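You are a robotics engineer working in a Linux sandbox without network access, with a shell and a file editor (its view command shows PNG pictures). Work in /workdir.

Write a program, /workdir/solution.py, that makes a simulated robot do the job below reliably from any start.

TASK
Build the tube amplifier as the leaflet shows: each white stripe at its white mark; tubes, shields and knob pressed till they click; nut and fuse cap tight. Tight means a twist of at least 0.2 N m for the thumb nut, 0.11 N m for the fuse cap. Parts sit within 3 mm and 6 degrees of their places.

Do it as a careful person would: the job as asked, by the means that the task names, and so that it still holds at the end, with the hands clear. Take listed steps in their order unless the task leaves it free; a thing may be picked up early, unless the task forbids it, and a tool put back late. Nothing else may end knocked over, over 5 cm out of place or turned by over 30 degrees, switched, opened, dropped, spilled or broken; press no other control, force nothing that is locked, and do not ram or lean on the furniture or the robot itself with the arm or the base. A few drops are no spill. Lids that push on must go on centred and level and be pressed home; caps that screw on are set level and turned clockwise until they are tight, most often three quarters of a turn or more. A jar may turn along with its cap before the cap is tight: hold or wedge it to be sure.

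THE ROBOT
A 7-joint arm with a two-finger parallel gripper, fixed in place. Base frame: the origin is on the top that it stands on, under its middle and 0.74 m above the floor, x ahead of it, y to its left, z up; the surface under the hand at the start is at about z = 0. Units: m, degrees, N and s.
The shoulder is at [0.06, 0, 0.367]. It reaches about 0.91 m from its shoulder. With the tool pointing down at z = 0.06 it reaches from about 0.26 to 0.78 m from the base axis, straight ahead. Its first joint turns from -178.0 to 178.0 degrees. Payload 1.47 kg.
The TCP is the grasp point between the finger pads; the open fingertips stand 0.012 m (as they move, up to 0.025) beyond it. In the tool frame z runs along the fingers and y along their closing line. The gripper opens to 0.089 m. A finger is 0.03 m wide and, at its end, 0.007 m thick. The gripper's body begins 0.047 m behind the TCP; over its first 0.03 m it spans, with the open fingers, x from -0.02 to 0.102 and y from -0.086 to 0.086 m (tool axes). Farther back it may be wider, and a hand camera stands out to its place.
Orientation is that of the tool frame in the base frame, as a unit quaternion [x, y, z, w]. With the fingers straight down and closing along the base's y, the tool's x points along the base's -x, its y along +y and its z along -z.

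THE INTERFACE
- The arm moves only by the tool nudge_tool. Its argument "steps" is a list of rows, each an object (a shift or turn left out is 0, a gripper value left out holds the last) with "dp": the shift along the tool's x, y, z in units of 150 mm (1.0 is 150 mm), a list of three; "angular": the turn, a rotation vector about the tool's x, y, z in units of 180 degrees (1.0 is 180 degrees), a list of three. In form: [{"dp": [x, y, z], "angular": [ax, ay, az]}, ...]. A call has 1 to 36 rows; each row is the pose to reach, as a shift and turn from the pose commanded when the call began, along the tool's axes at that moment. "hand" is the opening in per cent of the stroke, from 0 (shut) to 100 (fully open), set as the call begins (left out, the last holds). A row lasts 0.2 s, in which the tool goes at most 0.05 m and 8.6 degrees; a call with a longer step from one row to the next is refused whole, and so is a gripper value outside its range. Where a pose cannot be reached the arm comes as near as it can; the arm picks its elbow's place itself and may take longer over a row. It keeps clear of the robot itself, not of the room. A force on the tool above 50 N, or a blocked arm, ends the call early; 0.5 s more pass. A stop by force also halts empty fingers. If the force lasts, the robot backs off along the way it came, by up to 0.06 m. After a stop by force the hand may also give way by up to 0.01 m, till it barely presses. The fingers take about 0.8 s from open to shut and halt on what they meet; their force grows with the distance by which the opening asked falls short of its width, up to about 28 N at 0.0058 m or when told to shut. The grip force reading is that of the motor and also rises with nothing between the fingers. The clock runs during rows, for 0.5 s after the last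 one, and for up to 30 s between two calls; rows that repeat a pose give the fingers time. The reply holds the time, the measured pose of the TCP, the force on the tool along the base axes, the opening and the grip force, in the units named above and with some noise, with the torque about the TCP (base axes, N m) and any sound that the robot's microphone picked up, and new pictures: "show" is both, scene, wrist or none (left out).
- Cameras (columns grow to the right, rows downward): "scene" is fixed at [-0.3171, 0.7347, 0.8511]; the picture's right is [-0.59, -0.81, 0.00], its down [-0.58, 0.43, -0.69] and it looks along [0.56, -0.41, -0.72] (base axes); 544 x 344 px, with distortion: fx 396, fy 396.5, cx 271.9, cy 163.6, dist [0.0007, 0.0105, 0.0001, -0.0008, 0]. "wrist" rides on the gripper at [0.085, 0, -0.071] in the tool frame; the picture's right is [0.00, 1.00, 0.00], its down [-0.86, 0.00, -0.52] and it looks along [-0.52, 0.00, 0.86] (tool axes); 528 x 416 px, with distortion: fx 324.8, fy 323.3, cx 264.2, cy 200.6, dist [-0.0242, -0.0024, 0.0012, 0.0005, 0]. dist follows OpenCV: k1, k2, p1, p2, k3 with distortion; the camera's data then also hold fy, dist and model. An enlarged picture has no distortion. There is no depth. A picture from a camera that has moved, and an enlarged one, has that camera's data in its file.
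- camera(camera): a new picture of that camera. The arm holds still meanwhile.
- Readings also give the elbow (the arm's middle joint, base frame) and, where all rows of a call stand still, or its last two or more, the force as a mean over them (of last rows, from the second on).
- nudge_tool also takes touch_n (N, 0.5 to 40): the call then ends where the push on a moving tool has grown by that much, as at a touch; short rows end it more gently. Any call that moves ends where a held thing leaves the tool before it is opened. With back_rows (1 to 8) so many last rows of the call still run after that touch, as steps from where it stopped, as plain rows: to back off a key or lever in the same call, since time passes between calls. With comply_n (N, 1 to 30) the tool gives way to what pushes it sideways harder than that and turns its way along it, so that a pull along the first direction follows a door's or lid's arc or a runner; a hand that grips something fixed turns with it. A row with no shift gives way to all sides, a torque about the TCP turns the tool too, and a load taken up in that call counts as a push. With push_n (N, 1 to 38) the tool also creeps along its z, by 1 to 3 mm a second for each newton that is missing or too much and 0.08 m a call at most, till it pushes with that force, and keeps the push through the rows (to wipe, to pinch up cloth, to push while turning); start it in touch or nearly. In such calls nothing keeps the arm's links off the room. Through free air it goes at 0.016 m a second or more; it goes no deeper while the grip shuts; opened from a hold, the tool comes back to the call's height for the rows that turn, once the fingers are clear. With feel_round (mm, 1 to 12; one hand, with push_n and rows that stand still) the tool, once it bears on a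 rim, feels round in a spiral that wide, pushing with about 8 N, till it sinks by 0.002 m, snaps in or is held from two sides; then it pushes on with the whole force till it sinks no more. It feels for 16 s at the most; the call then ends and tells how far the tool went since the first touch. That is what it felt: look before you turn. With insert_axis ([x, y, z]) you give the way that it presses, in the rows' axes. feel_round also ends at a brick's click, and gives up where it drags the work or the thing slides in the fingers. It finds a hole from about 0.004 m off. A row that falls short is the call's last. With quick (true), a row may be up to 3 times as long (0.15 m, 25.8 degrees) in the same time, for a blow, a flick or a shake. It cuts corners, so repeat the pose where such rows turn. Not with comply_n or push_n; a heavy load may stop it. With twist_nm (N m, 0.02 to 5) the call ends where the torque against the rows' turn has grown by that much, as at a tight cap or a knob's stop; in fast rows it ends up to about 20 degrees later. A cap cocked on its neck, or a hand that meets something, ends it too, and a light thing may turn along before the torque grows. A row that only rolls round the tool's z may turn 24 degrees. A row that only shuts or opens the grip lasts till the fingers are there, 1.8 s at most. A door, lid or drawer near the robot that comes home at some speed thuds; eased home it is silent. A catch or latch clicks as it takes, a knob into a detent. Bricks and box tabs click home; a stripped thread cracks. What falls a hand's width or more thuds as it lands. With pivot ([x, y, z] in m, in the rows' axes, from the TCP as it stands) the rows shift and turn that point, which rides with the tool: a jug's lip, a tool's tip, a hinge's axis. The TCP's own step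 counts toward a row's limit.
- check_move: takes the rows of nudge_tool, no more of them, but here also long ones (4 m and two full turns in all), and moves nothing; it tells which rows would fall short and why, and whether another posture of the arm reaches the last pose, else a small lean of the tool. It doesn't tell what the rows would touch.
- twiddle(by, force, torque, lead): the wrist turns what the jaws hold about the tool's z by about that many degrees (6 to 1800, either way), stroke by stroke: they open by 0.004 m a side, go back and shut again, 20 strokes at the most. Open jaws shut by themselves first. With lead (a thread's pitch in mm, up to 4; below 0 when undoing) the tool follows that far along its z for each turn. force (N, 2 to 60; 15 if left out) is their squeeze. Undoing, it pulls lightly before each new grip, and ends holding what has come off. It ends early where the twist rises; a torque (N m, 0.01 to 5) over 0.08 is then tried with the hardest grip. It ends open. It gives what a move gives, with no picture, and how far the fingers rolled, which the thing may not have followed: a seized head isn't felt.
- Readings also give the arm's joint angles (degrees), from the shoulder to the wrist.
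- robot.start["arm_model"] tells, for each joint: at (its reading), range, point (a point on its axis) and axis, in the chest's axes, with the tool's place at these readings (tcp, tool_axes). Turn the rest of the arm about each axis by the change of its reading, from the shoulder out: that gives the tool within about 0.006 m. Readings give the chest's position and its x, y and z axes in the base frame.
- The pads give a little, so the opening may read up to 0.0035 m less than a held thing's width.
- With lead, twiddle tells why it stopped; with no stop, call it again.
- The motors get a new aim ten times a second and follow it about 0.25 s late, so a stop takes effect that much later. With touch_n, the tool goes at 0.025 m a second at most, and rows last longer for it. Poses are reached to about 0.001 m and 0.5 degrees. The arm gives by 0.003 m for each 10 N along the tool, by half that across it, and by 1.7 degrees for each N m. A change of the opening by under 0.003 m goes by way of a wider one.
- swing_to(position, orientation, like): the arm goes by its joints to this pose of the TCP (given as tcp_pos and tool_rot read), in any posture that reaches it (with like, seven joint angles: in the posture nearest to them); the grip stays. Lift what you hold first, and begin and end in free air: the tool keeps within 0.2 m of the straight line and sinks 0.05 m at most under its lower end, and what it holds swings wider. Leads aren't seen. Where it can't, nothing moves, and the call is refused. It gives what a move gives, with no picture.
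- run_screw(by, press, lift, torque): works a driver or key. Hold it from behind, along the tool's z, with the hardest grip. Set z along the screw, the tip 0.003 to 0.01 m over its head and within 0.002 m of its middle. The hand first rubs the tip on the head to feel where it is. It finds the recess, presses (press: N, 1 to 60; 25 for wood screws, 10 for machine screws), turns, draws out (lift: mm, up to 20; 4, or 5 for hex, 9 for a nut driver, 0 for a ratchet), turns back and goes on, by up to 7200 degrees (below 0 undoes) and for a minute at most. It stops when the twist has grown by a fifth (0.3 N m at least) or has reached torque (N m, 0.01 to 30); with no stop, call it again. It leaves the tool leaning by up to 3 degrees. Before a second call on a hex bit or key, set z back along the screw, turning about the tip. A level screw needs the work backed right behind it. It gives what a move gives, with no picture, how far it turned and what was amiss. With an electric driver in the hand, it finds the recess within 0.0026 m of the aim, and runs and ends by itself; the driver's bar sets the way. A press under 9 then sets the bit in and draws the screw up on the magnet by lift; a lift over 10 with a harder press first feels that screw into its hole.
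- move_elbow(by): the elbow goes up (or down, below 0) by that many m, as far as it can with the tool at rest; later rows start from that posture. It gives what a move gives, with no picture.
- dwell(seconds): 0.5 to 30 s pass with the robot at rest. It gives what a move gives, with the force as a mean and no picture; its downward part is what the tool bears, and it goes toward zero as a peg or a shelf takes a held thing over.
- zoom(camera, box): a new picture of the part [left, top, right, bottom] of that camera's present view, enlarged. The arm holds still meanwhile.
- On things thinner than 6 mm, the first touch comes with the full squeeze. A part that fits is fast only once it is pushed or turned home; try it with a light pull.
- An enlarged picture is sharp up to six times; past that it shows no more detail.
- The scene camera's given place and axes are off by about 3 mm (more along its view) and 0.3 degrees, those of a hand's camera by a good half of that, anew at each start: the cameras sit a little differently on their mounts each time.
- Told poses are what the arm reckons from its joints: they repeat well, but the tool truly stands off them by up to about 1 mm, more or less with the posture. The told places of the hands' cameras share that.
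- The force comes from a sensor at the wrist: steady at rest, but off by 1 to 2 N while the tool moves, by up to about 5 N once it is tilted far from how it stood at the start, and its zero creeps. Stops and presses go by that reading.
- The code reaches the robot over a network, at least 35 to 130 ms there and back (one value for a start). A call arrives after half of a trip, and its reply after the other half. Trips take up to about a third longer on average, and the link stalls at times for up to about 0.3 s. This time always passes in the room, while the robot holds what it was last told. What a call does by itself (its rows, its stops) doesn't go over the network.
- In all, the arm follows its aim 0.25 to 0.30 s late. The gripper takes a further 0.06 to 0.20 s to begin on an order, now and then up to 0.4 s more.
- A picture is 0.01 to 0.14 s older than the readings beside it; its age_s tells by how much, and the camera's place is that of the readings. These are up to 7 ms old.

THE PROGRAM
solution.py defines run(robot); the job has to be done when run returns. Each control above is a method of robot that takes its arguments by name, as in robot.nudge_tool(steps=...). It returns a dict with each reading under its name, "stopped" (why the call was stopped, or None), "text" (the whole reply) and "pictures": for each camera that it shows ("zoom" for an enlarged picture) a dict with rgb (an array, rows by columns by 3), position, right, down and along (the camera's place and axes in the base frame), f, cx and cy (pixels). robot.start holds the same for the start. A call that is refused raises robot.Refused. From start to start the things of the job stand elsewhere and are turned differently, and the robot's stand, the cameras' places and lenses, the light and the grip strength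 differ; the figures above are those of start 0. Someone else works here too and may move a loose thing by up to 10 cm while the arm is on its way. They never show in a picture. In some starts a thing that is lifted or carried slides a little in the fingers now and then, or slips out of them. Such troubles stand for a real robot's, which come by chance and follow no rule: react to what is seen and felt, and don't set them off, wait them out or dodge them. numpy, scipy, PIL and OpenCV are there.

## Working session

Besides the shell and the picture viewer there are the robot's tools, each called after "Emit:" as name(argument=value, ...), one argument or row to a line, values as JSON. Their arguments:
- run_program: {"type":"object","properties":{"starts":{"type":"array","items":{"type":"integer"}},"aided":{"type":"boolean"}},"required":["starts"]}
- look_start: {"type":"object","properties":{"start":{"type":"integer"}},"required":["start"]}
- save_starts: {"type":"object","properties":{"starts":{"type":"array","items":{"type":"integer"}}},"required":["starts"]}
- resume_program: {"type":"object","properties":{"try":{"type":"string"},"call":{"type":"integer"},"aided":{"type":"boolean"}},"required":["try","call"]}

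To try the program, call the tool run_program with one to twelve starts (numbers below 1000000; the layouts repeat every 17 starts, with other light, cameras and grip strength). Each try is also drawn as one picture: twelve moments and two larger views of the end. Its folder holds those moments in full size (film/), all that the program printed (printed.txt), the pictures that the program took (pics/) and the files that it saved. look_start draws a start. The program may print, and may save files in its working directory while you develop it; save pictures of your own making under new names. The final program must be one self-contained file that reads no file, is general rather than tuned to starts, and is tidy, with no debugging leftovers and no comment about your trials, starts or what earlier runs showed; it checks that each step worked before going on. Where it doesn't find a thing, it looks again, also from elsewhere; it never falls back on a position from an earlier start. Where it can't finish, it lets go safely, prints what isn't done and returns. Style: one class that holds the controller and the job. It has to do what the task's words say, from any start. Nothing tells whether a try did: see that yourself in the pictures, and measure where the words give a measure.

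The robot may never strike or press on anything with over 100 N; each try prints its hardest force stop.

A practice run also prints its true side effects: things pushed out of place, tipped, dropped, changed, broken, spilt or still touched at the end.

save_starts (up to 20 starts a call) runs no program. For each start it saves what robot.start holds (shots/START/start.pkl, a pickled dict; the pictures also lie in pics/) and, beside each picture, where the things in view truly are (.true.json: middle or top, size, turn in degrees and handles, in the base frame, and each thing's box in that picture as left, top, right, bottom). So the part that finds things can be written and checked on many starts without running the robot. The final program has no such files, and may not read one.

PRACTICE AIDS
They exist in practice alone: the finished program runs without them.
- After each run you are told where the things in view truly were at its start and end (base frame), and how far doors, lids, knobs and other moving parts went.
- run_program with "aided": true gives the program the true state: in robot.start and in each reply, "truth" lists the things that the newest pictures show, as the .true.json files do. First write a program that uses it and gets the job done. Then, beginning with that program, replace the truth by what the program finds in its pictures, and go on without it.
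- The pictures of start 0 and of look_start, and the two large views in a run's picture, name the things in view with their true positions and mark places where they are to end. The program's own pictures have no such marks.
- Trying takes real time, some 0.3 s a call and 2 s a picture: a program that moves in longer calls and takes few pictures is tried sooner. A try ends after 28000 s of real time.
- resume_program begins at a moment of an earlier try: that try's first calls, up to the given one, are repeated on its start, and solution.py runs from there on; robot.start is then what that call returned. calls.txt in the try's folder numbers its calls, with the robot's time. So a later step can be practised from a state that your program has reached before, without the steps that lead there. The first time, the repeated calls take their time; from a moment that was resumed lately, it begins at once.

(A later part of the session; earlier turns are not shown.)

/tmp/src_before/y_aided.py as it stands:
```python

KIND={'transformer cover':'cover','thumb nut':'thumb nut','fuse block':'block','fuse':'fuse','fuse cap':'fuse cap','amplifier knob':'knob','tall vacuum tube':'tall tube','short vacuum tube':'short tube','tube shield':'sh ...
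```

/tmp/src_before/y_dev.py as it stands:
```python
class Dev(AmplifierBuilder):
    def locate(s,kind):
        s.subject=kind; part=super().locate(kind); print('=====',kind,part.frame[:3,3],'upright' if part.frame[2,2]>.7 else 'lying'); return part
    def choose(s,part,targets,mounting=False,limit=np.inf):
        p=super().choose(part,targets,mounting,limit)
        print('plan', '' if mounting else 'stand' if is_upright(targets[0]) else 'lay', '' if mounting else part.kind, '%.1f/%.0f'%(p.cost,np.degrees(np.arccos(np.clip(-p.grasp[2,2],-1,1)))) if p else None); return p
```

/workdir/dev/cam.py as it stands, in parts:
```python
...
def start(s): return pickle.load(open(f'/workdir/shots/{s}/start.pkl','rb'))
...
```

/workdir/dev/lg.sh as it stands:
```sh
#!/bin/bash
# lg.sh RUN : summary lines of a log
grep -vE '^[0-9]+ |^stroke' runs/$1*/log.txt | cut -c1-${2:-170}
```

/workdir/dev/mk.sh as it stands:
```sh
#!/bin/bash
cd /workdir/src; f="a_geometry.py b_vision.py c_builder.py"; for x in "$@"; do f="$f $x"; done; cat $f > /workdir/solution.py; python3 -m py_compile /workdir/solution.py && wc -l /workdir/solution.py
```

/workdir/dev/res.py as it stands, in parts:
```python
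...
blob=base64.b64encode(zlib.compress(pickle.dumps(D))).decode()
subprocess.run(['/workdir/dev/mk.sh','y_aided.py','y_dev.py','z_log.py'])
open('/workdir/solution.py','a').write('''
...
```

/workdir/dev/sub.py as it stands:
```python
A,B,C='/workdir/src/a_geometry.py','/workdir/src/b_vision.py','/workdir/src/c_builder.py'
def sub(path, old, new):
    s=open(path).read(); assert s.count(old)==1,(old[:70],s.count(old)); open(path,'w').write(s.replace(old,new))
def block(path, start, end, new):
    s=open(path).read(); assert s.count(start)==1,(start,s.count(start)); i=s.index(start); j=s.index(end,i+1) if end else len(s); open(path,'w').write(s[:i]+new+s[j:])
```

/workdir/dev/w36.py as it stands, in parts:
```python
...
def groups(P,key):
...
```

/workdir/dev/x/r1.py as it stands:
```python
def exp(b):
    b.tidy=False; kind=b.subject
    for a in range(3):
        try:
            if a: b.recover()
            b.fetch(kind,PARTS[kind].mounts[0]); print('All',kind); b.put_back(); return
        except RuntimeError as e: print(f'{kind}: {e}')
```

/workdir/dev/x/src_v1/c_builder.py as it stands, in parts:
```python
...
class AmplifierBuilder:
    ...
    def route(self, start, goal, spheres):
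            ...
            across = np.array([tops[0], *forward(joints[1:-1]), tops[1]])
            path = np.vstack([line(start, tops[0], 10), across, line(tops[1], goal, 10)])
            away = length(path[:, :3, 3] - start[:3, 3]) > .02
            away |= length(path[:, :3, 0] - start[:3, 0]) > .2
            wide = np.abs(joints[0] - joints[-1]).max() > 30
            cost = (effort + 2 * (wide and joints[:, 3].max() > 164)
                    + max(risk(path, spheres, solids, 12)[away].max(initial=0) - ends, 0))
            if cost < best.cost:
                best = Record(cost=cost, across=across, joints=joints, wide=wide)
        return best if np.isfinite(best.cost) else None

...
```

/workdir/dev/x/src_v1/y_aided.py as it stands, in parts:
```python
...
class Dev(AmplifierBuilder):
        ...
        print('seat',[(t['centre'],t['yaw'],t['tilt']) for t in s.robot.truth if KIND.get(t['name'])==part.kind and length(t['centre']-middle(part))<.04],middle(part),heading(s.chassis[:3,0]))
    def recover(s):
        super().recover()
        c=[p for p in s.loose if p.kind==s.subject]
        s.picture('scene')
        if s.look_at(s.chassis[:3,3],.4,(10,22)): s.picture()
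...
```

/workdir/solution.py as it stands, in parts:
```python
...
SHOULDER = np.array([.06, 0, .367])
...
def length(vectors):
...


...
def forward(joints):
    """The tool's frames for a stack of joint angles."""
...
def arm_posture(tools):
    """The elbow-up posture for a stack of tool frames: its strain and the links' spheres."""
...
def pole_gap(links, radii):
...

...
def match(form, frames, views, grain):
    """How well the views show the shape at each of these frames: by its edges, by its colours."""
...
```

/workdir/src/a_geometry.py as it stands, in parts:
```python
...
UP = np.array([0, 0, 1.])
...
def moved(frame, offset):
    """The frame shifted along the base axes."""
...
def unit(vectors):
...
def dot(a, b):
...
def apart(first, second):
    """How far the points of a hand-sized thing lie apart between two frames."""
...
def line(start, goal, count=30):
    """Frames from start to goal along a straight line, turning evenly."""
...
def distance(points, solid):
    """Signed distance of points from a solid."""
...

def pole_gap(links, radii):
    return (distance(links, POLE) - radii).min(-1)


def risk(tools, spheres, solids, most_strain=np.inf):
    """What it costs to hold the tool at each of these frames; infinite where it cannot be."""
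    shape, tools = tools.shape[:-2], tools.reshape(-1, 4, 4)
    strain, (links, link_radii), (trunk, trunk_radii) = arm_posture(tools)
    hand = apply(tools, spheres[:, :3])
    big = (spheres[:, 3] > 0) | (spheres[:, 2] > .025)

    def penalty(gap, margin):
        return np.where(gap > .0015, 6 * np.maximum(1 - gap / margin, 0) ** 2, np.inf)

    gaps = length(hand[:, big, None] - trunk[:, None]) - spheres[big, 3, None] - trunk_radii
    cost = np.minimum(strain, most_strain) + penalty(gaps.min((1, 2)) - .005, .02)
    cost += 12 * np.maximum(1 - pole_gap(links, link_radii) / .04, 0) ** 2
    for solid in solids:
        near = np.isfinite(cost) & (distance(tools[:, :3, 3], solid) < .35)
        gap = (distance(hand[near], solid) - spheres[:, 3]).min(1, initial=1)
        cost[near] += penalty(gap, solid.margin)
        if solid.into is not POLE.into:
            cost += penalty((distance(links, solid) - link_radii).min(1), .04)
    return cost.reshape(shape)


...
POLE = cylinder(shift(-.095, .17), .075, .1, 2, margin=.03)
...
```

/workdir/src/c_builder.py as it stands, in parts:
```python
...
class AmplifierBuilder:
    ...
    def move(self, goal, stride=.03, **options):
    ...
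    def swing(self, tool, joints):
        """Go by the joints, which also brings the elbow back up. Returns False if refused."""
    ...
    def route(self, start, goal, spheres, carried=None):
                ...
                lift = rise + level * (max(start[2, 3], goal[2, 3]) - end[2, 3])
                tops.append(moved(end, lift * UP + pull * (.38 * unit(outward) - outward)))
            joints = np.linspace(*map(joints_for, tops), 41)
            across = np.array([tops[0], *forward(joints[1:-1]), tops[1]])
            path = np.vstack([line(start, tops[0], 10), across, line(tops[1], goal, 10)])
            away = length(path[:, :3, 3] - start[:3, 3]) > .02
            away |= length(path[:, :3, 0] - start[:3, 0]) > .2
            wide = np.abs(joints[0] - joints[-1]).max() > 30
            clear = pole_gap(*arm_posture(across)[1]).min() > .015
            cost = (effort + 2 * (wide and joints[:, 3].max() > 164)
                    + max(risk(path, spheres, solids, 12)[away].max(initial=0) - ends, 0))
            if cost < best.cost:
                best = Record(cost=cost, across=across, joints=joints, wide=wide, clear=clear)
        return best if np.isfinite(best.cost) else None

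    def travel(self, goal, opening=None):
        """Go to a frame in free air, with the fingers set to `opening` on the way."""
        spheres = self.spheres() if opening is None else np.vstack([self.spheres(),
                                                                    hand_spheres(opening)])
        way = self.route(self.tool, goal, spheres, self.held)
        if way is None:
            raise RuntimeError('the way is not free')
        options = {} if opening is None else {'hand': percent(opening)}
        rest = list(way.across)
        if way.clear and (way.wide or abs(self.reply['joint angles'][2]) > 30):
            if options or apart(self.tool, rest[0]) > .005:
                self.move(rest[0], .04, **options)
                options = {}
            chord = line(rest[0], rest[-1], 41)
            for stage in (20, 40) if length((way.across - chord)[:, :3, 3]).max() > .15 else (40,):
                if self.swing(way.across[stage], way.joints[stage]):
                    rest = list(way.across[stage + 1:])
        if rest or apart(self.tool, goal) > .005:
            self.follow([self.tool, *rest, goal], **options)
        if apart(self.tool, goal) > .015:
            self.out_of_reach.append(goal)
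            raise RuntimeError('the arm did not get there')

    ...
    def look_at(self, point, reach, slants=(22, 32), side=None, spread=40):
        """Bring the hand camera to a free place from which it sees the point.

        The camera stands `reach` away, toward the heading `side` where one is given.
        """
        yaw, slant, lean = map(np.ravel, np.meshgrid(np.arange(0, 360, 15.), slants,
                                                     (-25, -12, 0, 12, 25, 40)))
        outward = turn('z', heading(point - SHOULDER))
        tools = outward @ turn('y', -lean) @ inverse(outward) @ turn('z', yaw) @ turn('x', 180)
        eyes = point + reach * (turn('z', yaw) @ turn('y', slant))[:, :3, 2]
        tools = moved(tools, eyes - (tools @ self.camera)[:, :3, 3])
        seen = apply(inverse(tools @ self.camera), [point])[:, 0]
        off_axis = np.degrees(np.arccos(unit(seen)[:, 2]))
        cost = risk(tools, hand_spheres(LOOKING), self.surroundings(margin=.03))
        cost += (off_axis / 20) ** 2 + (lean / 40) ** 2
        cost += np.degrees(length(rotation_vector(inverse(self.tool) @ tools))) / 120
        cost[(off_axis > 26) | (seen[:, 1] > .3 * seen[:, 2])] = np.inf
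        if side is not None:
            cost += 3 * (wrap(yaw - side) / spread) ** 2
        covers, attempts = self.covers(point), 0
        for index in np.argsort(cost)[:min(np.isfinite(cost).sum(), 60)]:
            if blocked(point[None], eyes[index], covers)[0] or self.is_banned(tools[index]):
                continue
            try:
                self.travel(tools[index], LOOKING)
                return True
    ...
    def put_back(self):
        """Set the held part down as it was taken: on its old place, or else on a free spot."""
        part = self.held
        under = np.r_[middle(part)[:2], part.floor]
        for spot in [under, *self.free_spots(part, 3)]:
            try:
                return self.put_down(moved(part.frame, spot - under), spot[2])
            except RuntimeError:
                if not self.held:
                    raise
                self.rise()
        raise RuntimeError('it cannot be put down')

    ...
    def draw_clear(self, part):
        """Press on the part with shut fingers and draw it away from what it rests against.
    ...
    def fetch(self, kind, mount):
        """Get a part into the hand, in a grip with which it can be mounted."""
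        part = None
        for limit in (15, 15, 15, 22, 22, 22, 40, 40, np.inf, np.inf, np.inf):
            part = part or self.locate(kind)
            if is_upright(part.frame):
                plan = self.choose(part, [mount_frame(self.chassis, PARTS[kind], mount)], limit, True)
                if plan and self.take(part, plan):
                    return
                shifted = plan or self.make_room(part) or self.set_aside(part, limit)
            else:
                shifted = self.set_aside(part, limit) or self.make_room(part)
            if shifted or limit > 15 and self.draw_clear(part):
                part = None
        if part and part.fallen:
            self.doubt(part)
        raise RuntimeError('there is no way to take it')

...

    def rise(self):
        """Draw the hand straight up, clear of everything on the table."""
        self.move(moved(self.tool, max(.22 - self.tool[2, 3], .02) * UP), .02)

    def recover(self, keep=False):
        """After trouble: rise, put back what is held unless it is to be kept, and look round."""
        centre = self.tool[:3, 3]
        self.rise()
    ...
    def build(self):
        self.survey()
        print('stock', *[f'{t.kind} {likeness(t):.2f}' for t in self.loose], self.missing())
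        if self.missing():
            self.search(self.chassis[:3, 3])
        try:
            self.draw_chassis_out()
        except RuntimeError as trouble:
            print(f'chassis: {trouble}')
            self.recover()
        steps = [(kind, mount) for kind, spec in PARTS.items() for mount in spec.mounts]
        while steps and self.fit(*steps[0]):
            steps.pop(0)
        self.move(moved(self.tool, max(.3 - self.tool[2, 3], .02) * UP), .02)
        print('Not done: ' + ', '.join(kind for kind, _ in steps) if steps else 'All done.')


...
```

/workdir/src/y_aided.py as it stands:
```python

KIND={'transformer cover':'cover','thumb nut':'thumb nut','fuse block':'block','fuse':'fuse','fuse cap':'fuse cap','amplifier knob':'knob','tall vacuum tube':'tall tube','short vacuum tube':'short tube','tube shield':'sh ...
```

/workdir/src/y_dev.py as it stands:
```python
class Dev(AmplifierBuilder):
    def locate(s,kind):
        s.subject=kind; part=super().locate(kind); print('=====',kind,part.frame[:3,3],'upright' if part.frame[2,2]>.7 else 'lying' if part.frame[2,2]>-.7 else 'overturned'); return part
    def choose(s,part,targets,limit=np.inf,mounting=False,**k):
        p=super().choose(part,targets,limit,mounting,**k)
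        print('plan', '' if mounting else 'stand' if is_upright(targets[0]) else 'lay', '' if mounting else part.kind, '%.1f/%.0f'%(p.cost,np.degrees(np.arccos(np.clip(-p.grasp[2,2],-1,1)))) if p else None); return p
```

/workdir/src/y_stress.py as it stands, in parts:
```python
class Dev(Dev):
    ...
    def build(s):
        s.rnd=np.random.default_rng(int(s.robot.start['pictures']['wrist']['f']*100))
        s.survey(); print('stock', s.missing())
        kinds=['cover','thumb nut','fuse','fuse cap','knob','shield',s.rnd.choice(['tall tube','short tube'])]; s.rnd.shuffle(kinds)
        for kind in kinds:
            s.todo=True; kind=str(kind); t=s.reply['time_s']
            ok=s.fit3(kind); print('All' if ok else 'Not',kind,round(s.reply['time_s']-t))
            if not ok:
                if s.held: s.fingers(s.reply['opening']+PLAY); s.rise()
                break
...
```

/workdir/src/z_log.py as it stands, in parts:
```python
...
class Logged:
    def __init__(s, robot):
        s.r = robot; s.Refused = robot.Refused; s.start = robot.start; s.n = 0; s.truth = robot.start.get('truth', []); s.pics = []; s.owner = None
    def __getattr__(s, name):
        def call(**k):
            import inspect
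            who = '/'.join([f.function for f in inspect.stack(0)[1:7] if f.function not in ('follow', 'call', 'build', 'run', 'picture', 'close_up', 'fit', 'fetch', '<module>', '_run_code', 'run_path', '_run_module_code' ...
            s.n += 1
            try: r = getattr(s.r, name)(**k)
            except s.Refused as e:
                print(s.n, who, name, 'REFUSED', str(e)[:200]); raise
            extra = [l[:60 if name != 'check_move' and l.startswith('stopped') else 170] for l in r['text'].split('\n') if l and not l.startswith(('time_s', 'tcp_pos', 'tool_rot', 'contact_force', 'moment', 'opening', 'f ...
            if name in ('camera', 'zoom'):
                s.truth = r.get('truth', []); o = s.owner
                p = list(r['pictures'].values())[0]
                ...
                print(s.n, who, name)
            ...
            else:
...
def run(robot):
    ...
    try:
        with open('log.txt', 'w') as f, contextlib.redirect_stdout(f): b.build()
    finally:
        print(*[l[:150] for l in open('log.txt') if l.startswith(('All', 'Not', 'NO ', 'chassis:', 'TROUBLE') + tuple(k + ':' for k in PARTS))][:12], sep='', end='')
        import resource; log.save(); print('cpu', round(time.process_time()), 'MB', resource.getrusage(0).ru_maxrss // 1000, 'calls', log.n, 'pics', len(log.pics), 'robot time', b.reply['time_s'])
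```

```bash
cd /workdir && sed -n '/^3[0-9] /,/^48 /p' runs/026_start127/log.txt | head -24 | cut -c1-420
```

```text
30 look_at/travel/swing 0  t45 p 521.9 87.2 277.7 F -0.1 0.1 -0.1 Mz 0.0 o69.9 q 6 3 5 122 0 55 -139 
31 sweep/look_at/travel 3  t46 p 609.8 103.6 241.1 F 0.1 0.3 0.1 Mz -0.01 o69.9 q 10 22 0 103 0 55 -139 
32 survey/sweep camera
33 sweep/look_at/travel 1 {'hand': 78.65} t47 p 609.0 103.9 240.9 F -0.3 0.2 0.1 Mz 0.0 o69.9 q 10 22 0 103 0 55 -139 
34 look_at/travel/swing 0  t48 p 356.2 327.2 240.4 F -0.1 0.1 -0.2 Mz -0.01 o69.9 q 46 1 2 131 0 48 -147 
35 survey/sweep camera
36 sweep/look_at/travel 3 {'hand': 78.65} t50 p 356.3 326.5 323.5 F -0.2 -0.5 -0.5 Mz 0.01 o69.9 q 45 -5 3 123 0 62 -147 
37 look_at/travel/swing 0  t56 p 183.3 95.0 322.8 F 0.0 0.0 -0.2 Mz 0.0 o69.9 q 34 -57 3 158 1 91 141 
38 sweep/look_at/travel 1  t57 p 183.6 95.0 282.7 F -0.4 0.0 -0.4 Mz 0.0 o69.9 q 34 -57 4 165 2 84 140 
39 survey/sweep camera
40 sweep/look_at/travel 23 {'hand': 78.65} t62 p 173.6 -160.8 480.7 F 0.1 0.1 -0.3 Mz 0.0 o69.9 q 40 -77 -29 124 -30 128 81 ['the forearm leant on something, up to 37 N', 'hardest press of base, trunk or arm so far: 37 N', 'stopped in row 14: the arm was blocked (forearm on something']
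41 sweep/look_at/travel 18 {'hand': 78.65} t65 p 116.4 -196.6 611.4 F 0.0 0.0 -0.3 Mz 0.0 o69.9 q 43 -63 -22 91 -31 146 70 ['the forearm leant on something, up to 33 N', 'hardest press of base, trunk or arm so far: 37 N', 'stopped in row 7: the arm was blocked (forearm on something ']
42 sweep/look_at/travel 13 {'hand': 78.65} t67 p 110.5 -190.6 611.9 F -0.2 0.1 -0.5 Mz -0.01 o69.9 q 43 -64 -20 92 -30 146 68 ['the forearm leant on something, up to 34 N', 'hardest press of base, trunk or arm so far: 37 N', 'stopped in row 2: the arm was blocked (forearm on something ']
43 sweep/look_at/travel 15 {'hand': 78.65} t69 p 100.8 -176.6 613.4 F 0.0 0.0 -0.4 Mz -0.01 o69.9 q 44 -64 -18 92 -27 148 64 ['the forearm leant on something, up to 79 N', 'hardest press of base, trunk or arm so far: 78 N', 'stopped in row 3: the arm was blocked (forearm on something ']
44 sweep/look_at/travel 17 {'hand': 78.65} t75 p -53.5 -144.0 282.5 F 0.1 0.1 -0.2 Mz -0.02 o69.9 q -51 -93 -52 155 -44 114 -82 ['hardest press of base, trunk or arm so far: 78 N']
45 survey/sweep camera
46 sweep/look_at/travel 22 {'hand': 78.65} t80 p 184.3 -164.4 280.0 F -0.1 -0.1 0.5 Mz -0.03 o69.9 q 11 -49 -54 147 -27 94 -123 ['hardest press of base, trunk or arm so far: 78 N']
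47 survey/sweep camera
48 sweep/look_at/travel 1 {'hand': 78.65} t82 p 184.2 -164.4 280.3 F -0.3 0.0 0.1 Mz -0.03 o69.9 q 11 -49 -54 147 -27 94 -123 ['hardest press of base, trunk or arm so far: 78 N']
```

```bash
cd /workdir && dev/mk.sh >/dev/null && cat > /tmp/t1.py <<'E'
import sys; sys.path[:0]=['/workdir']
from solution import *
for q2 in (-10,-20,-25,-30,-35,-40,-50):
    row=[]
    for q4 in (110,130,150,165):
        q=np.array([[b,q2,0,q4,0,180-q2-q4,0.] for b in range(-100,0,3)])
        T=forward(q); st,(L,r),_=arm_posture(T)
        row.append('q4 %d r %.2f z %.2f gap %.3f |'%(q4,length((T[0,:3,3]-SHOULDER)[:2]),T[0,2,3],pole_gap(L,r).min()))
    print(q2,*row)
E
python3 /tmp/t1.py; python3 - <<'E'
import glob,re,collections,numpy as np
S=collections.defaultdict(list)
for f in glob.glob('/workdir/runs/0[12][0-9]_*/log.txt'):
    for l in open(f):
        m=re.match(r'\d+ (\S+) .* q (-?\d+) (-?\d+) (-?\d+) (-?\d+)',l)
        if m:
            w=m.group(1); k='sweep' if 'sweep' in w else 'look' if 'look_at' in w else 'other'
            S[k].append([int(x) for x in m.groups()[1:]])
for k,v in S.items():
    v=np.array(v); print(k,len(v),'q2 pct',np.percentile(v[:,1],[0,.2,1,3,10,30]),'q1',np.percentile(v[:,0],[0,1,99,100]))
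E
```

```text
-10 q4 110 r 0.43 z 0.43 gap 0.089 | q4 130 r 0.41 z 0.31 gap 0.089 | q4 150 r 0.36 z 0.21 gap 0.089 | q4 165 r 0.29 z 0.14 gap 0.089 |
-20 q4 110 r 0.37 z 0.49 gap 0.054 | q4 130 r 0.37 z 0.37 gap 0.054 | q4 150 r 0.34 z 0.25 gap 0.054 | q4 165 r 0.29 z 0.18 gap 0.054 |
-25 q4 110 r 0.33 z 0.51 gap 0.036 | q4 130 r 0.35 z 0.39 gap 0.036 | q4 150 r 0.32 z 0.27 gap 0.036 | q4 165 r 0.28 z 0.20 gap 0.036 |
-30 q4 110 r 0.30 z 0.54 gap 0.015 | q4 130 r 0.33 z 0.42 gap 0.015 | q4 150 r 0.31 z 0.30 gap 0.015 | q4 165 r 0.27 z 0.21 gap 0.015 |
-35 q4 110 r 0.26 z 0.55 gap -0.006 | q4 130 r 0.30 z 0.44 gap -0.006 | q4 150 r 0.29 z 0.32 gap -0.006 | q4 165 r 0.26 z 0.23 gap -0.006 |
-40 q4 110 r 0.22 z 0.57 gap -0.027 | q4 130 r 0.27 z 0.46 gap -0.027 | q4 150 r 0.28 z 0.33 gap -0.027 | q4 165 r 0.25 z 0.25 gap -0.027 |
-50 q4 110 r 0.14 z 0.59 gap -0.068 | q4 130 r 0.21 z 0.48 gap -0.068 | q4 150 r 0.24 z 0.37 gap -0.068 | q4 165 r 0.23 z 0.27 gap -0.068 |
other 12769 q2 pct [-97.    -48.464 -32.    -25.    -21.    -10.   ] q1 [-149.  -88.   89.  170.]
look 4779 q2 pct [-116.     -80.664  -56.     -43.66   -32.     -20.   ] q1 [-172.   -135.22   94.    171.  ]
sweep 2441 q2 pct [-116.  -116.  -113.6  -71.   -47.   -30. ] q1 [-176. -154.  175.  175.]
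```

```bash
cd /workdir && grep -c REFUSED runs/02[2-6]*/log.txt | tr '\n' ' '; python3 - <<'E'
import sys; sys.path[:0]=['/workdir/dev']
from sub import *
sub(A,'''def pole_gap(links, radii):
    return (distance(links, POLE) - radii).min(-1)
''','''def pole_gap(links, radii):
    return (distance(links, POLE) - radii).min(-1)


def elbow_behind(tools):
    """How far the elbow stands behind the shoulder, where it can sweep into the pole."""
    links = arm_posture(tools)[1][0] - SHOULDER
    return -dot(links[:, 2], unit(links[:, 0] * [1, 1, 0]))
''')
sub(A,'''    cost += 12 * np.maximum(1 - pole_gap(links, link_radii) / .04, 0) ** 2
''','''    cost += penalty(pole_gap(links, link_radii) - .012, .03)
''')
sub(C,'''            clear = pole_gap(*arm_posture(across)[1]).min() > .015
''','')
sub(C,"wide=wide, clear=clear)","wide=wide)")
block(C,"        if way.clear and (way.wide","        if rest or apart(self.tool, goal)",'''        if way.wide or abs(self.reply['joint angles'][2]) > 20:
            if options or apart(self.tool, rest[0]) > .005:
                self.move(rest[0], .04, **options)
                options = {}
            chord = line(rest[0], rest[-1], 41)
            direct = length((way.across - chord)[:, :3, 3]).max() < .15
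            for stage in (40,) * direct + (20, 40):
                if rest and self.swing(way.across[stage], way.joints[stage]):
                    rest = list(way.across[stage + 1:])
''')
sub(C,'''        cost[(off_axis > 26) | (seen[:, 1] > .3 * seen[:, 2])] = np.inf
''','''        cost[(off_axis > 26) | (seen[:, 1] > .3 * seen[:, 2]) | (elbow_behind(tools) > .09)] = np.inf
''')
sub(C,"(-25, -12, 0, 12, 25, 40)))","(-36, -24, -12, 0, 12, 25, 40)))")
block(C,"    def rise(self):","    def recover(",'''    def rise(self):
        """Draw the hand straight up, as far as the pole behind the elbow allows."""
        path = moved(self.tool, np.linspace(.02, max(.22 - self.tool[2, 3], .02), 12)[:, None] * UP)
        free = np.cumprod(pole_gap(*arm_posture(path)[1]) > .02).sum()
        self.move(path[max(free - 1, 0)], .02)

''')
sub(C,"        self.move(moved(self.tool, max(.3 - self.tool[2, 3], .02) * UP), .02)\n","        self.rise()\n")
sub('/workdir/src/z_log.py',"            s.n += 1\n","            s.n += 1\n            if s.owner and s.owner.reply['time_s'] > s.start['time_s'] + s.limit: raise SystemError('dev time limit')\n")
sub('/workdir/src/z_log.py',"s.owner = None\n","s.owner = None; s.limit = globals().get('LIMIT', 1700)\n")
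sub('/workdir/src/z_log.py',"b.build()\n","b.build()\n    except SystemError as e: print(e)\n")
sub('/workdir/src/y_stress.py',"int(s.robot.start['pictures']['wrist']['f']*100)","int(s.robot.start['pictures']['wrist']['rgb'].astype(int).sum())")
E
echo "LIMIT=400" >> dev/x/r1.py; dev/mk.sh y_aided.py y_dev.py; bash dev/mall.sh
```

```text
runs/022_start85/log.txt:0 runs/022_start87/log.txt:1 runs/022_start90/log.txt:0 runs/022_start93/log.txt:2 runs/022_start97/log.txt:16 runs/022_start99/log.txt:2 runs/023_start102/log.txt:0 runs/023_start103/log.txt:5 runs/023_start105/log.txt:2 runs/023_start108/log.txt:2 runs/023_start110/log.txt:1 runs/023_start112/log.txt:4 runs/023_start113/log.txt:1 runs/023_start117/log.txt:14 runs/024_start113/log.txt:34 runs/025_start102/log.txt:0 runs/025_start107/log.txt:0 runs/025_start112/log.txt:0 runs/025_start113/log.txt:0 runs/026_start119/log.txt:0 runs/026_start123/log.txt:0 runs/026_start127/log.txt:0 runs/026_start130/log.txt:0 runs/026_start132/log.txt:0 runs/026_start134/log.txt:0 1956 /workdir/solution.py
Traceback (most recent call last):
 File "/workdir/dev/mock.py", line 60, in <module>
 with contextlib.redirect_stdout(f): b.build()
 ~~~~~~~^^
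 File "/workdir/solution.py", line 1941, in build
 while steps and self.fit(*steps[0]):
 ~~~~~~~~^^^^^^^^^^^
 File "/workdir/solution.py", line 1865, in fit
 self.fetch(kind, mount)
 ~~~~~~~~~~^^^^^^^^^^^^^
 File "/workdir/solution.py", line 1825, in fetch
 part = part or self.locate(kind)
 ~~~~~~~~~~~^^^^^^
 File "/workdir/solution.py", line 1953, in locate
 s.subject=kind; part=super().locate(kind); print('=====',kind,part.frame[:3,3],'upright' if part.frame[2,2]>.7 else 'lying' if part.frame[2,2]>-.7 else 'overturned'); return part
 ~~~~~~~~~~~~~~^^^^^^
 File "/workdir/solution.py", line 1439, in locate
 if self.inspect(part):
 ~~~~~~~~~~~~^^^^^^
 File "/workdir/dev/mock.py", line 43, in inspect
 if not s.look_at(middle(part),.2,(22,32)): print('NOLOOK')
 ~~~~~~~~~^^^^^^^^^^^^^^^^^^^^^^^^^
 File "/workdir/solution.py", line 1237, in look_at
 self.travel(tools[index], LOOKING)
 ~~~~~~~~~~~^^^^^^^^^^^^^^^^^^^^^^^
 File "/workdir/solution.py", line 1150, in travel
 for stage in (40,) * direct + (20, 40):
 ~~~~~~^~~~~~~~
TypeError: can't multiply sequence by non-int of type 'numpy.bool'
Traceback (most recent call last):
 File "/workdir/dev/mock.py", line 60, in <module>
 with contextlib.redirect_stdout(f): b.build()
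 ~~~~~~~^^
 File "/workdir/solution.py", line 1936, in build
 self.draw_chassis_out()
 ~~~~~~~~~~~~~~~~~~~~~^^
 File "/workdir/solution.py", line 1894, in draw_chassis_out
 self.set_aside(thing)
 ~~~~~~~~~~~~~~^^^^^^^
 File "/workdir/solution.py", line 1675, in set_aside
 if and self.take(part, plan):
 ~~~~~~~~~^^^^^^^^^^^^
 File "/workdir/solution.py", line 1562, in take
 self.travel(part.frame @ plan.grasp @ shift(z=-HOVER), width + PLAY)
 ~~~~~~~~~~~^^^^^^^^^^^^^^^^^^^^^^^^^^^^^^^^^^^^^^^^^^^^^^^^^^^^^^^^^
 File "/workdir/solution.py", line 1150, in travel
 for stage in (40,) * direct + (20, 40):
 ~~~~~~^~~~~~~~
TypeError: can't multiply sequence by non-int of type 'numpy.bool'
```

```bash
cd /workdir && python3 - <<'E'
import sys; sys.path[:0]=['/workdir/dev']
from sub import *
sub(C,"for stage in (40,) * direct + (20, 40):","for stage in (40, 20, 40) if direct else (20, 40):")
E
dev/mk.sh y_aided.py y_dev.py; bash dev/mall.sh
```

```text
1956 /workdir/solution.py
0 15s cpu, 429 robot | cover 1.8/16 | nut 8.8/16 | fuse 2.3/16 | cap 5.8/16 | knob 8.4/25 | tall 0.1/0 | tall stand tall 1.0/55 | tall 0.0/0 | short 0.9/8 | short 0.0/0 | shield 1.4/8 | shield 2.1/16 All done. 
1 16s cpu, 424 robot | cover 0.6/8 | nut 6.2/8 | fuse 2.6/25 | cap 4.2/16 | knob 4.4/16 | tall stand tall 0.6/45 | tall 0.0/0 | tall stand tall 0.6/45 | tall 0.0/0 | short 0.5/8 | short 0.0/0 | shield 1.0/8 | shield 1.0/8 All done. 
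2 16s cpu, 485 robot drag 1.1 | cover 0.3/8 | nut 5.1/0 | fuse 1.9/16 | cap 5.8/16 | knob 2.4/8 | tall stand tall 2.0/65 | tall 0.3/8 | tall stand tall 1.1/65 | tall 0.3/8 | short 2.9/25 | short 3.7/25 | shield 4.1/25 | shield 2.5/16 All done. 
3 15s cpu, 448 robot drag 1.3 | cover 0.3/8 | nut 5.5/0 | fuse 2.5/25 | cap 6.7/16 | knob 2.8/16 | tall 0.3/8 | tall stand tall 1.0/55 | tall 0.0/0 | short 2.1/16 | short 0.6/8 | shield 3.4/16 | shield 1.2/8 All done. 
4 15s cpu, 419 robot drag 2.5 | cover 1.1/16 | nut 5.7/8 | fuse 2.5/16 | cap 6.4/16 | knob 3.0/16 | tall 0.3/8 | tall 0.0/0 | short 2.1/16 | short 0.6/8 | shield 2.4/16 | shield 1.2/8 All done. 
5 20s cpu, 472 robot | cover 0.0/0 | nut 7.9/16 | fuse 3.3/25 | cap 3.2/16 | knob 1.4/8 | tall stand tall None lay tall None stand shield 0.1/0 | tall stand tall 4.6/90 | tall 0.0/0 | tall stand tall 2.6/90 | tall 0.0/0 | short 0.4/8 | short 0.2/0 | shield 1.1/8 | shield 0.6/0 All done. 
6 16s cpu, 448 robot drag 1.4 | cover 0.3/8 | nut 5.1/8 | fuse 2.5/25 | cap 4.3/16 | knob 2.6/16 | tall 0.0/0 | tall stand tall 2.2/65 | tall 0.0/0 | short 1.2/16 | short 0.3/8 | shield 1.4/8 | shield 0.6/0 All done. 
7 15s cpu, 441 robot drag 1.1 | cover 0.3/8 | nut 4.9/8 | fuse 2.2/16 | cap 6.0/16 | knob 5.6/25 | tall 0.3/8 | tall stand tall 2.3/90 | tall 0.0/0 | short 2.3/16 | short 1.2/8 | shield 2.6/16 | shield 1.8/8 All done. 
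8 17s cpu, 475 robot | cover 1.1/16 | nut 6.9/16 | fuse 2.8/25 | cap 7.4/25 | knob 9.4/25 | tall stand tall 1.1/65 | tall 0.3/8 | tall stand tall 1.4/55 | tall 0.0/0 | short 2.3/16 | short stand short 0.9/45 | short 0.4/8 | shield 2.5/16 | shield 1.0/8 All done. 
9 22s cpu, 536 robot stand nut 0.0/0 drag 0.9 | cover 0.3/8 | nut 5.0/0 | fuse 2.3/16 | cap 6.3/16 | knob None stand knob 0.8/8 | knob 2.3/16 | tall 0.3/8 | tall stand tall None lay tall 1.8/105 | tall stand tall 0.6/45 | tall 0.3/0 | short 2.5/25 | short 1.3/16 | shield 4.1/25 | shield 2.3/16 All done. 
10 15s cpu, 449 robot | cover 0.2/0 | nut 4.7/0 | fuse 1.6/16 | cap 4.6/16 | knob 2.1/8 | tall 0.3/8 | tall stand tall 3.8/90 | tall 0.1/0 | short 1.6/16 | short stand short 2.5/45 | short 1.2/16 | shield 2.8/16 | shield 4.1/25 All done. 
11 16s cpu, 442 robot | cover 1.2/8 | nut 6.3/8 | fuse 1.8/16 | cap 5.3/16 | knob None stand knob 0.3/8 | knob 10.6/25 | tall 0.0/0 | tall stand tall 1.5/65 | tall 0.0/0 | short 0.7/8 | short 0.0/0 | shield 1.1/8 | shield 0.3/0 All done. 
12 17s cpu, 454 robot | cover 0.3/8 | nut 5.5/8 | fuse 1.0/16 | cap 3.5/16 | knob 2.0/16 | tall stand tall 2.5/65 | tall 0.0/0 | tall stand tall 1.6/45 | tall 0.0/0 | short 0.3/8 | short 0.0/0 | shield 0.9/8 | shield 0.9/8 All done. 
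13 18s cpu, 539 robot stand cap 0.0/0 drag 1.2 | cover 0.3/8 | nut 4.9/0 | fuse 1.8/16 | cap 5.1/16 | knob 2.2/16 | tall stand tall 2.3/78 | tall 0.2/0 | tall stand tall 8.5/45 | tall 0.0/0 | short 1.9/16 | short stand short 1.6/78 | short 0.8/8 | shield 2.3/16 | shield 1.4/8 All done. 
14 18s cpu, 427 robot | cover 0.0/0 | nut 5.9/8 | fuse None stand fuse None None stand fuse None None stand fuse None 19.9/45 | cap 3.3/16 | knob 1.9/16 | tall 0.0/0 | tall stand tall 2.5/65 | tall 0.0/0 | short 0.3/8 | short 0.0/0 | shield 1.0/8 | shield 0.4/0 All done. 
15 20s cpu, 468 robot | cover 0.0/0 | nut 4.5/0 | fuse 0.3/8 | cap 1.5/8 | knob 0.2/0 | tall stand tall 1.7/65 | tall 0.5/0 | tall stand tall None lay tall 2.7/90 | tall stand tall 0.7/45 | tall 1.4/16 | short 1.0/16 | short 2.6/16 | shield 4.8/25 | shield 2.9/16 All done. 
16 28s cpu, 493 robot | cover 0.6/8 | nut 4.7/0 | fuse 2.8/25 | cap 6.9/16 | knob None stand knob 2.4/16 | knob 4.2/8 | tall stand tall None lay tall None stand shield 0.2/0 | tall stand tall 1.1/55 | tall 0.0/0 | tall stand tall 1.6/78 | tall 0.0/0 | short 0.0/0 | short 0.0/0 | shield 0.5/0 | shield 0.3/0 All done. 
```

```bash
cd /workdir && python3 - <<'E'
import sys; sys.path[:0]=['/workdir/dev']
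from sub import *
sub(C,"if shifted or limit > 15 and self.draw_clear(part):","if shifted or limit > 15 and part.fallen and self.draw_clear(part):")
E
python3 dev/res.py dev/x/r1.py 026_start127:299 026_start132:691
```

```text
1998 /workdir/solution.py
296 locate/inspect/measure None 299 measure/look_at/travel 2  t482 p 258.9 -208.9 104.4 F -1.0 0.3 -0.1 Mz 0.0 o69.7 q -33 -1 -13 166 -1 15 89 ['hardest press of base, trunk or arm s
688 locate/inspect/measure None 691 measure/look_at/travel 2  t1038 p 211.4 -232.6 118.9 F 0.1 0.3 -0.2 Mz 0.03 o69.5 q -55 -1 -2 158 0 35 153 
```

Emit:
resume_program(
  try="026_start127",
  call=299,
  aided=true,
)

```text
start 127: the program ran to its end; ended at 639 s after 107 calls; force stops 0; side effects: none; picture: runs/029_start127/film.png
truly, at the start (base frame, m): amplifier chassis middle [0.284, -0.035, 0.06], turned -130.0 degrees; transformer cover middle [0.24, -0.452, 0.029], turned -60.0 degrees; tall vacuum tube middle [0.6, 0.258, 0.017], turned -81.0 degrees; tall vacuum tube middle [0.4, 0.127, 0.017], turned 29.0 degrees; short vacuum tube middle [0.593, 0.013, 0.037], turned -10.0 degrees; short vacuum tube middle [0.461, 0.235, 0.015], turned 65.0 degrees; tube shield middle [0.489, -0.042, 0.039], turned 151.0 degrees; tube shield middle [0.707, 0.011, 0.039], turned 115.0 degrees; thumb nut middle [0.194, -0.223, 0.007], turned 138.0 degrees; fuse cap middle [0.335, -0.172, 0.013], turned -76.0 degrees; amplifier knob middle [0.225, -0.318, 0.009], turned -61.0 degrees; tube holder middle [0.544, 0.127, 0.009], turned -133.0 degrees
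truly, at the end (base frame, m): amplifier chassis middle [0.284, -0.035, 0.06], turned -130.0 degrees; transformer cover middle [0.24, -0.452, 0.029], turned -60.0 degrees; tall vacuum tube middle [0.6, 0.258, 0.017], turned -81.0 degrees; tall vacuum tube middle [0.4, 0.127, 0.017], turned 29.0 degrees; short vacuum tube middle [0.593, 0.013, 0.037], turned -10.0 degrees; short vacuum tube middle [0.461, 0.235, 0.015], turned 65.0 degrees; tube shield middle [0.489, -0.042, 0.039], turned 151.0 degrees; tube shield middle [0.707, 0.011, 0.039], turned 115.0 degrees; fuse cap middle [0.321, 0.316, 0.013], turned -7.0 degrees; amplifier knob middle [0.221, -0.314, 0.009], turned -63.0 degrees; tube holder middle [0.544, 0.127, 0.009], turned -133.0 degrees
All fuse cap
cpu 26 MB 154 calls 107 pics 18 robot time 638.8
```

Emit:
resume_program(
  try="026_start132",
  call=691,
  aided=true,
)

```text
start 132: the program ran to its end; ended at 1206 s after 112 calls; force stops 0; side effects: none; picture: runs/030_start132/film.png
truly, at the start (base frame, m): amplifier chassis middle [0.272, -0.058, 0.06], turned -126.0 degrees; transformer cover middle [0.15, -0.367, 0.029], turned 97.0 degrees; tall vacuum tube middle [0.616, 0.166, 0.017], turned 134.0 degrees; tall vacuum tube middle [0.524, -0.105, 0.017], turned -42.0 degrees; short vacuum tube middle [0.645, 0.093, 0.015], turned 57.0 degrees; short vacuum tube middle [0.412, 0.154, 0.037], turned 123.0 degrees; tube shield middle [0.594, 0.26, 0.039], turned -50.0 degrees; tube shield middle [0.639, -0.023, 0.039], turned 116.0 degrees; thumb nut middle [0.091, -0.447, 0.007], turned 147.0 degrees; fuse cap middle [0.328, -0.201, 0.013], turned -104.0 degrees; amplifier knob middle [-0.016, -0.299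, 0.009], turned -84.0 degrees; leaflet middle [0.522, -0.268, 0.133], turned -135.0 degrees; tube holder middle [0.509, 0.092, 0.009], turned -133.0 degrees
truly, at the end (base frame, m): amplifier chassis middle [0.272, -0.058, 0.06], turned -126.0 degrees; transformer cover middle [0.282, 0.226, 0.029], turned -180.0 degrees; tall vacuum tube middle [0.616, 0.166, 0.017], turned 134.0 degrees; tall vacuum tube middle [0.524, -0.105, 0.017], turned -42.0 degrees; short vacuum tube middle [0.645, 0.093, 0.015], turned 57.0 degrees; short vacuum tube middle [0.412, 0.154, 0.037], turned 123.0 degrees; tube shield middle [0.594, 0.26, 0.039], turned -50.0 degrees; tube shield middle [0.639, -0.023, 0.039], turned 116.0 degrees; thumb nut middle [0.091, -0.447, 0.007], turned 147.0 degrees; fuse cap middle [0.329, -0.2, 0.013], turned -103.0 degrees; amplifier knob middle [0.403, 0.388, 0.009], turned -45.0 degrees; tube holder middle [0.509, 0.092, 0.009], turned -133.0 degrees
All cover
cpu 28 MB 155 calls 112 pics 18 robot time 1205.7
```

```bash
cd /workdir; dev/lg.sh 029 | head -60; echo; dev/lg.sh 030 | head -60; grep -h "draw_clear" runs/029*/log.txt runs/030*/log.txt | cut -c1-250
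```

```text
inspect fuse cap [0.6235 0.7067] 0.76 [ 0.3405 -0.3591  0.    ] [ 0. -0. -1.]
===== fuse cap [ 0.2709 -0.2     0.025 ] overturned
plan stand fuse cap None
plan lay fuse cap None
plan stand fuse cap None
plan lay fuse cap None
plan stand fuse cap None
plan lay fuse cap None
plan stand fuse cap None
plan lay fuse cap None
drag -15.180881729141298 [0.0006 0.0075 0.0285] 270 0.005
inspect fuse cap [0.6568 0.642 ] 0.79 [ 8.0393 -8.482   0.    ] [ 0. -0. -1.]
===== fuse cap [ 0.2889 -0.2184  0.025 ] overturned
plan stand fuse cap None
plan lay fuse cap 4.0/125
place fuse cap [0.5092 0.5284] [0.0015 0.7665 0.    ]
grip fuse cap 0.37 [-1.5  0.   1. ] [ 0. -0. -0.]
inspect fuse cap [0.4643 0.4434] 0.55 [-7.3676  2.9818 -7.    ] [ 0.91 -0.42  0.  ]
===== fuse cap [0.4122 0.3833 0.013 ] lying
plan stand fuse cap 0.8/45
place fuse cap [0.4265 0.2735] [-0.8135  0.4454  0.    ]
grip fuse cap 0.39 [-0.4706  0.      0.322 ] [ 0.  -1.6  0. ]
inspect fuse cap [0.7053 0.7453] 0.85 [0.1336 0.5305 0.    ] [-0.  0.  1.]
===== fuse cap [0.3222 0.3163 0.    ] upright
plan   6.1/25
place fuse cap [0.5581 0.6078] [0.4033 0.2381 0.    ]
All fuse cap
grip fuse cap 0.38 [0.  0.  0.5] [-0.  0. -0.]

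inspect cover [0.7418 0.6673] 0.88 [ 24.9646 -13.1846 -30.    ] [-0.88  0.48  0.  ]
===== cover [ 0.2302 -0.2519  0.028 ] lying
plan stand cover None
plan lay cover None
plan stand cover None
plan lay cover None
plan stand cover None
plan lay cover None
plan stand cover None
plan lay cover None
drag -16.250336516054748 [0.001  0.0079 0.0288] 0 0.0
inspect cover [0.7183 0.5345] 0.83 [ -4.0915 -10.2121   0.    ] [-0.88  0.48 -0.  ]
===== cover [ 0.2191 -0.2742  0.028 ] lying
plan stand cover None
plan lay cover 1.8/105
place cover [0.529  0.6962] [ 0.1222 -0.8228  0.    ]
grip cover 0.37 [-1.5  0.   0. ] [-0.  0. -0.]
inspect cover [0.7759 0.757 ] 0.93 [ 0.1586 -0.485  -7.    ] [-0.23  0.97 -0.  ]
===== cover [0.4711 0.2414 0.028 ] lying
plan stand cover 0.6/45
place cover [0.6185 0.3308] [-0.3866 -0.0586  0.    ]
grip cover 0.45 [0. 0. 0.] [ 0. -0. -0.]
inspect cover [0.8485 0.8506] 1.02 [ 0.0444 -0.129   0.    ] [-0. -0.  1.]
===== cover [0.2823 0.226  0.    ] upright
plan   1.0/16
place cover [0.6146 0.6667] [0.142  0.6372 0.    ]
All cover
grip cover 0.49 [-1.  0.  0.] [ 0. -0. -0.]
11 exp/draw_clear/travel 2 {'hand': 0.0} t508 p 259.9 -201.9 180.1 F -1.1 -0.4 0.1 Mz -0.05 o0.0 q -41 -12 -4 155 -2 49 -134 ['hardest press of base, trunk or arm so far: 78 N']
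12 draw_clear/travel/swing 0  t513 p 274.5 -203.6 179.7 F -1.1 0.2 -0.3 Mz -0.03 o0.0 q -44 -18 0 163 0 35 91 ['hardest press of base, trunk or arm so far: 78 N']
13 exp/draw_clear/travel 2  t514 p 274.6 -203.7 138.7 F -0.9 -0.3 0.1 Mz -0.01 o0.0 q -44 -9 1 164 0 25 92 ['hardest press of base, trunk or arm so far: 78 N']
15 exp/draw_clear 3  t515 p 274.0 -203.5 57.7 F -0.7 -0.4 0.1 Mz 0.0 o0.0 q -44 13 0 163 0 4 91 ['hardest press of base, trunk or arm so far: 78 N']
16 exp/draw_clear 9 {'touch_n': 3} t517 p 275.0 -203.7 49.5 F -0.9 -0.3 0.2 Mz -0.01 o0.0 q -44 16 0 162 0 2 91 ['hardest press of base, trunk or arm so far: 78 N', 'stopped in row 7: the force on the tool changed by as much a']
17 exp/draw_clear 10 {'push_n': 5} t520 p 294.3 -223.6 49.5 F -2.4 0.9 6.3 Mz -0.03 o0.0 q -44 18 0 157 1 5 91 ['hardest press of base, trunk or arm so far: 78 N']
18 exp/draw_clear 5  t521 p 294.0 -223.1 137.8 F -0.6 -0.3 -0.2 Mz -0.02 o0.0 q -43 -4 -1 159 0 24 91 ['hardest press of base, trunk or arm so far: 78 N']
12 exp/draw_clear/travel 3 {'hand': 0.0} t1062 p 243.6 -265.0 170.1 F 0.2 -0.3 -0.6 Mz 0.02 o0.0 q -53 -11 -2 158 -1 32 -129 
13 draw_clear/travel/swing 0  t1066 p 231.2 -281.7 170.4 F 0.0 -0.2 -0.2 Mz 0.01 o0.0 q -61 -9 2 157 0 32 61 
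14 exp/draw_clear/travel 2  t1067 p 204.5 -237.6 170.1 F 0.0 -0.5 -0.1 Mz 0.01 o0.0 q -58 -20 -1 167 0 34 62 
16 exp/draw_clear 3  t1068 p 204.7 -238.3 88.7 F 0.6 -0.3 -0.3 Mz 0.01 o0.0 q -57 2 -2 167 1 11 60 
17 exp/draw_clear 9 {'touch_n': 3} t1071 p 205.1 -238.5 80.3 F 0.0 -0.4 0.4 Mz 0.01 o0.0 q -56 5 -2 167 2 8 60 ['stopped in row 7: the force on the tool changed by as much a']
18 exp/draw_clear 10 {'push_n': 5} t1073 p 191.6 -261.8 80.5 F 0.5 2.5 6.7 Mz 0.01 o0.0 q -60 6 -3 164 3 9 54 
19 exp/draw_clear 5  t1075 p 191.0 -261.9 168.7 F 0.0 -0.4 -0.2 Mz 0.01 o0.0 q -60 -16 -4 164 -2 32 58 
```

```bash
cd /workdir && cat dev/data.py; grep -l check_seat runs/*/log.txt; grep -h "^seat" runs/02[0-2]*/log.txt | sort | cut -c1-110 | head -80
```

```text
import pickle,glob,cv2,numpy as np,json,os,sys
def run_pics(name):
    run=glob.glob('/workdir/runs/%s*'%name)[0]
    P=pickle.load(open(run+'/pics.pkl','rb'))
    fs=sorted([f for f in glob.glob(run+'/pics/*.png') if not os.path.basename(f).startswith('000')],key=lambda f:int(os.path.basename(f).split('_')[0]))
    assert len(fs)==len(P),(len(fs),len(P))
    for p,f in zip(P,fs): p['file']=f; p['run']=os.path.basename(run)
    return P
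def picture(p): return {**p['pic'],'rgb':cv2.imread(p['file'])[...,::-1].copy()}
def allpics(pattern='016_*'):
    return [p for r in sorted(glob.glob('/workdir/runs/'+pattern)) if os.path.exists(r+'/pics.pkl') for p in run_pics(os.path.basename(r))]
def overlay(S,view,form,frame,gam=.6,im=None,col=(0,255,0)):
    if im is None:
        rgb=np.exp(view.tone[...,2:]+np.dstack([view.tone[...,0],0*view.limit,view.tone[...,1]]))-8; im=(255*(rgb/np.percentile(rgb,99.5)).clip(0,1)**gam).astype(np.uint8)[...,::-1].copy()
        im[view.limit<.01]//=2; im[...,0][view.limit<.01]+=60
    if form is None: return im
    e=S.apply(S.inverse(frame),[view.frame[:3,3]])[0]
    if form.is_round: frame=frame@S.turn('z',S.heading(e)); e=S.apply(S.inverse(frame),[view.frame[:3,3]])[0]
    p,t,n1,n2=np.split(form.edges,4,1); ok=(S.dot(e-p,n1)>0)|(S.dot(e-p,n2)>0); t=S.unit(t)*.0008
    a=S.project(view,S.apply(frame,p-t))[0]; b=S.project(view,S.apply(frame,p+t))[0]
    for u,v in zip(a[ok],b[ok]):
        if np.abs(u).max()<5000: cv2.line(im,tuple(np.int32(u*16)),tuple(np.int32(v*16)),col,1,cv2.LINE_AA,4)
    return im
_wood={}
def view_of(S,p,P,calibrated=True,hand=True):
    if p['run'] not in _wood and 'mount' in p: _wood[p['run']]=pickle.loads([x for x in P if x['run']==p['run']][-1]['state'])['wood']
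    if p['run'] not in _wood:
        q=[x for x in P if x['run']==p['run'] and x['camera']=='wrist'][0]; v=S.make_view(picture(q),S.told_frame(q['pic']),(0,0)); st=pickle.loads(q['state'])
        g=S.apply(st['table'],[[x,y,0] for x in np.arange(-.45,.45,.01) for y in np.arange(-.2,.2,.01)])
        c=S.sample(v.tone,S.project(v,g)[0],np.nan); c=c[np.isfinite(c[:,0])]; c=c[c[:,1]<np.percentile(c[:,1],50)]; _wood[p['run']]=np.median(c,0)[:2]
    cal=pickle.load(open('/workdir/dev/cal.pkl','rb')).get(p['run']) if calibrated and p['camera']=='wrist' else None
    F=S.told_frame(p['pic'])
    if p['camera']=='wrist': F=p['tool']@(p['mount'] if 'mount' in p else S.shift(.085,0,-.071)@S.turn('y',-31.17)@S.turn('z',90)@(cal[0] if cal else np.eye(4)))
    v=S.make_view(picture(p),F,_wood[p['run']])
    if p['camera']=='wrist' and hand: S.mask_hand(v,p['tool'],p['opening'])
    return v

def subject_truth(S,p,v,k=None):
    k=k or p['subject']; c=[t for t in p['truth'] if S.KIND.get(t['name'])==k]
    if not c: return None
    if p['held']: return min(c,key=lambda t:S.length(t['centre']-p['tool'][:3,3]))
    return min(c,key=lambda t:S.length(S.project(v,[t['centre']])[0][0]-v.size/2))
runs/016_start32/log.txt
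runs/016_start37/log.txt
runs/016_start38/log.txt
runs/016_start39/log.txt
runs/016_start43/log.txt
runs/016_start47/log.txt
runs/018_start38/log.txt
runs/022_start90/log.txt
runs/022_start93/log.txt
runs/022_start97/log.txt
runs/022_start99/log.txt
seat cover [0.4129 0.8333] 0.7 
seat cover [0.5479 0.8274] 0.1 
seat cover [0.6067 0.7947] -0.1 
seat cover [0.6286 0.8147] 0.4 
seat fuse [0.1338 0.7532] 8.2 
seat fuse [0.1382 0.1064] -2.1 
seat fuse cap [0.3973 0.8051] -0.2 
seat fuse cap [0.4565 0.8333] -0.7 
seat knob [0.4722 0.6261] 0.2 (np.float64(5.36971829621001), np.float64(1.3723700526525948))
seat knob [0.5487 0.5179] -0.0 (np.float64(1.7559472836953773), np.float64(1.073155477279323))
seat shield [0.4338 0.8333] -1.7 
seat shield [0.5053 0.8333] 0.9 
seat shield [0.5115 0.8333] -1.2 
seat shield [0.5155 0.8333] 0.3 
seat short tube [0.2509 0.8271] -0.7 (np.float64(1.5160308391510284), np.float64(1.149708561839418))
seat short tube [0.2748 0.8333] 0.7 (np.float64(2.059144065006535), np.float64(1.0701512295780902))
seat short tube [0.2915 0.7849] 2.0 (np.float64(0.027829719513192686), np.float64(1.1946754654454206))
seat short tube [0.2917 0.8333] -0.7 (np.float64(2.3831217062222265), np.float64(0.9368899616355314))
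seat tall tube [0.3047 0.6651] -0.2 (np.float64(0.7076800800312526), np.float64(1.255887286647024))
seat tall tube [0.306  0.6907] -0.1 (np.float64(-0.38313599189007164), np.float64(1.2947622984673661))
seat tall tube [0.3387 0.7249] -0.0 (np.float64(2.178939869800246), np.float64(1.3390541181055815))
seat tall tube [0.3824 0.5396] 0.3 (np.float64(-1.6586502778864087), np.float64(0.7289118494587493))
seat thumb nut [0.5971 0.7143] -0.4 
seat thumb nut [0.6207 0.7143] 0.1 
seat thumb nut [0.6392 0.7143] 0.3 
seat thumb nut [0.6476 0.7143] -0.7 
```

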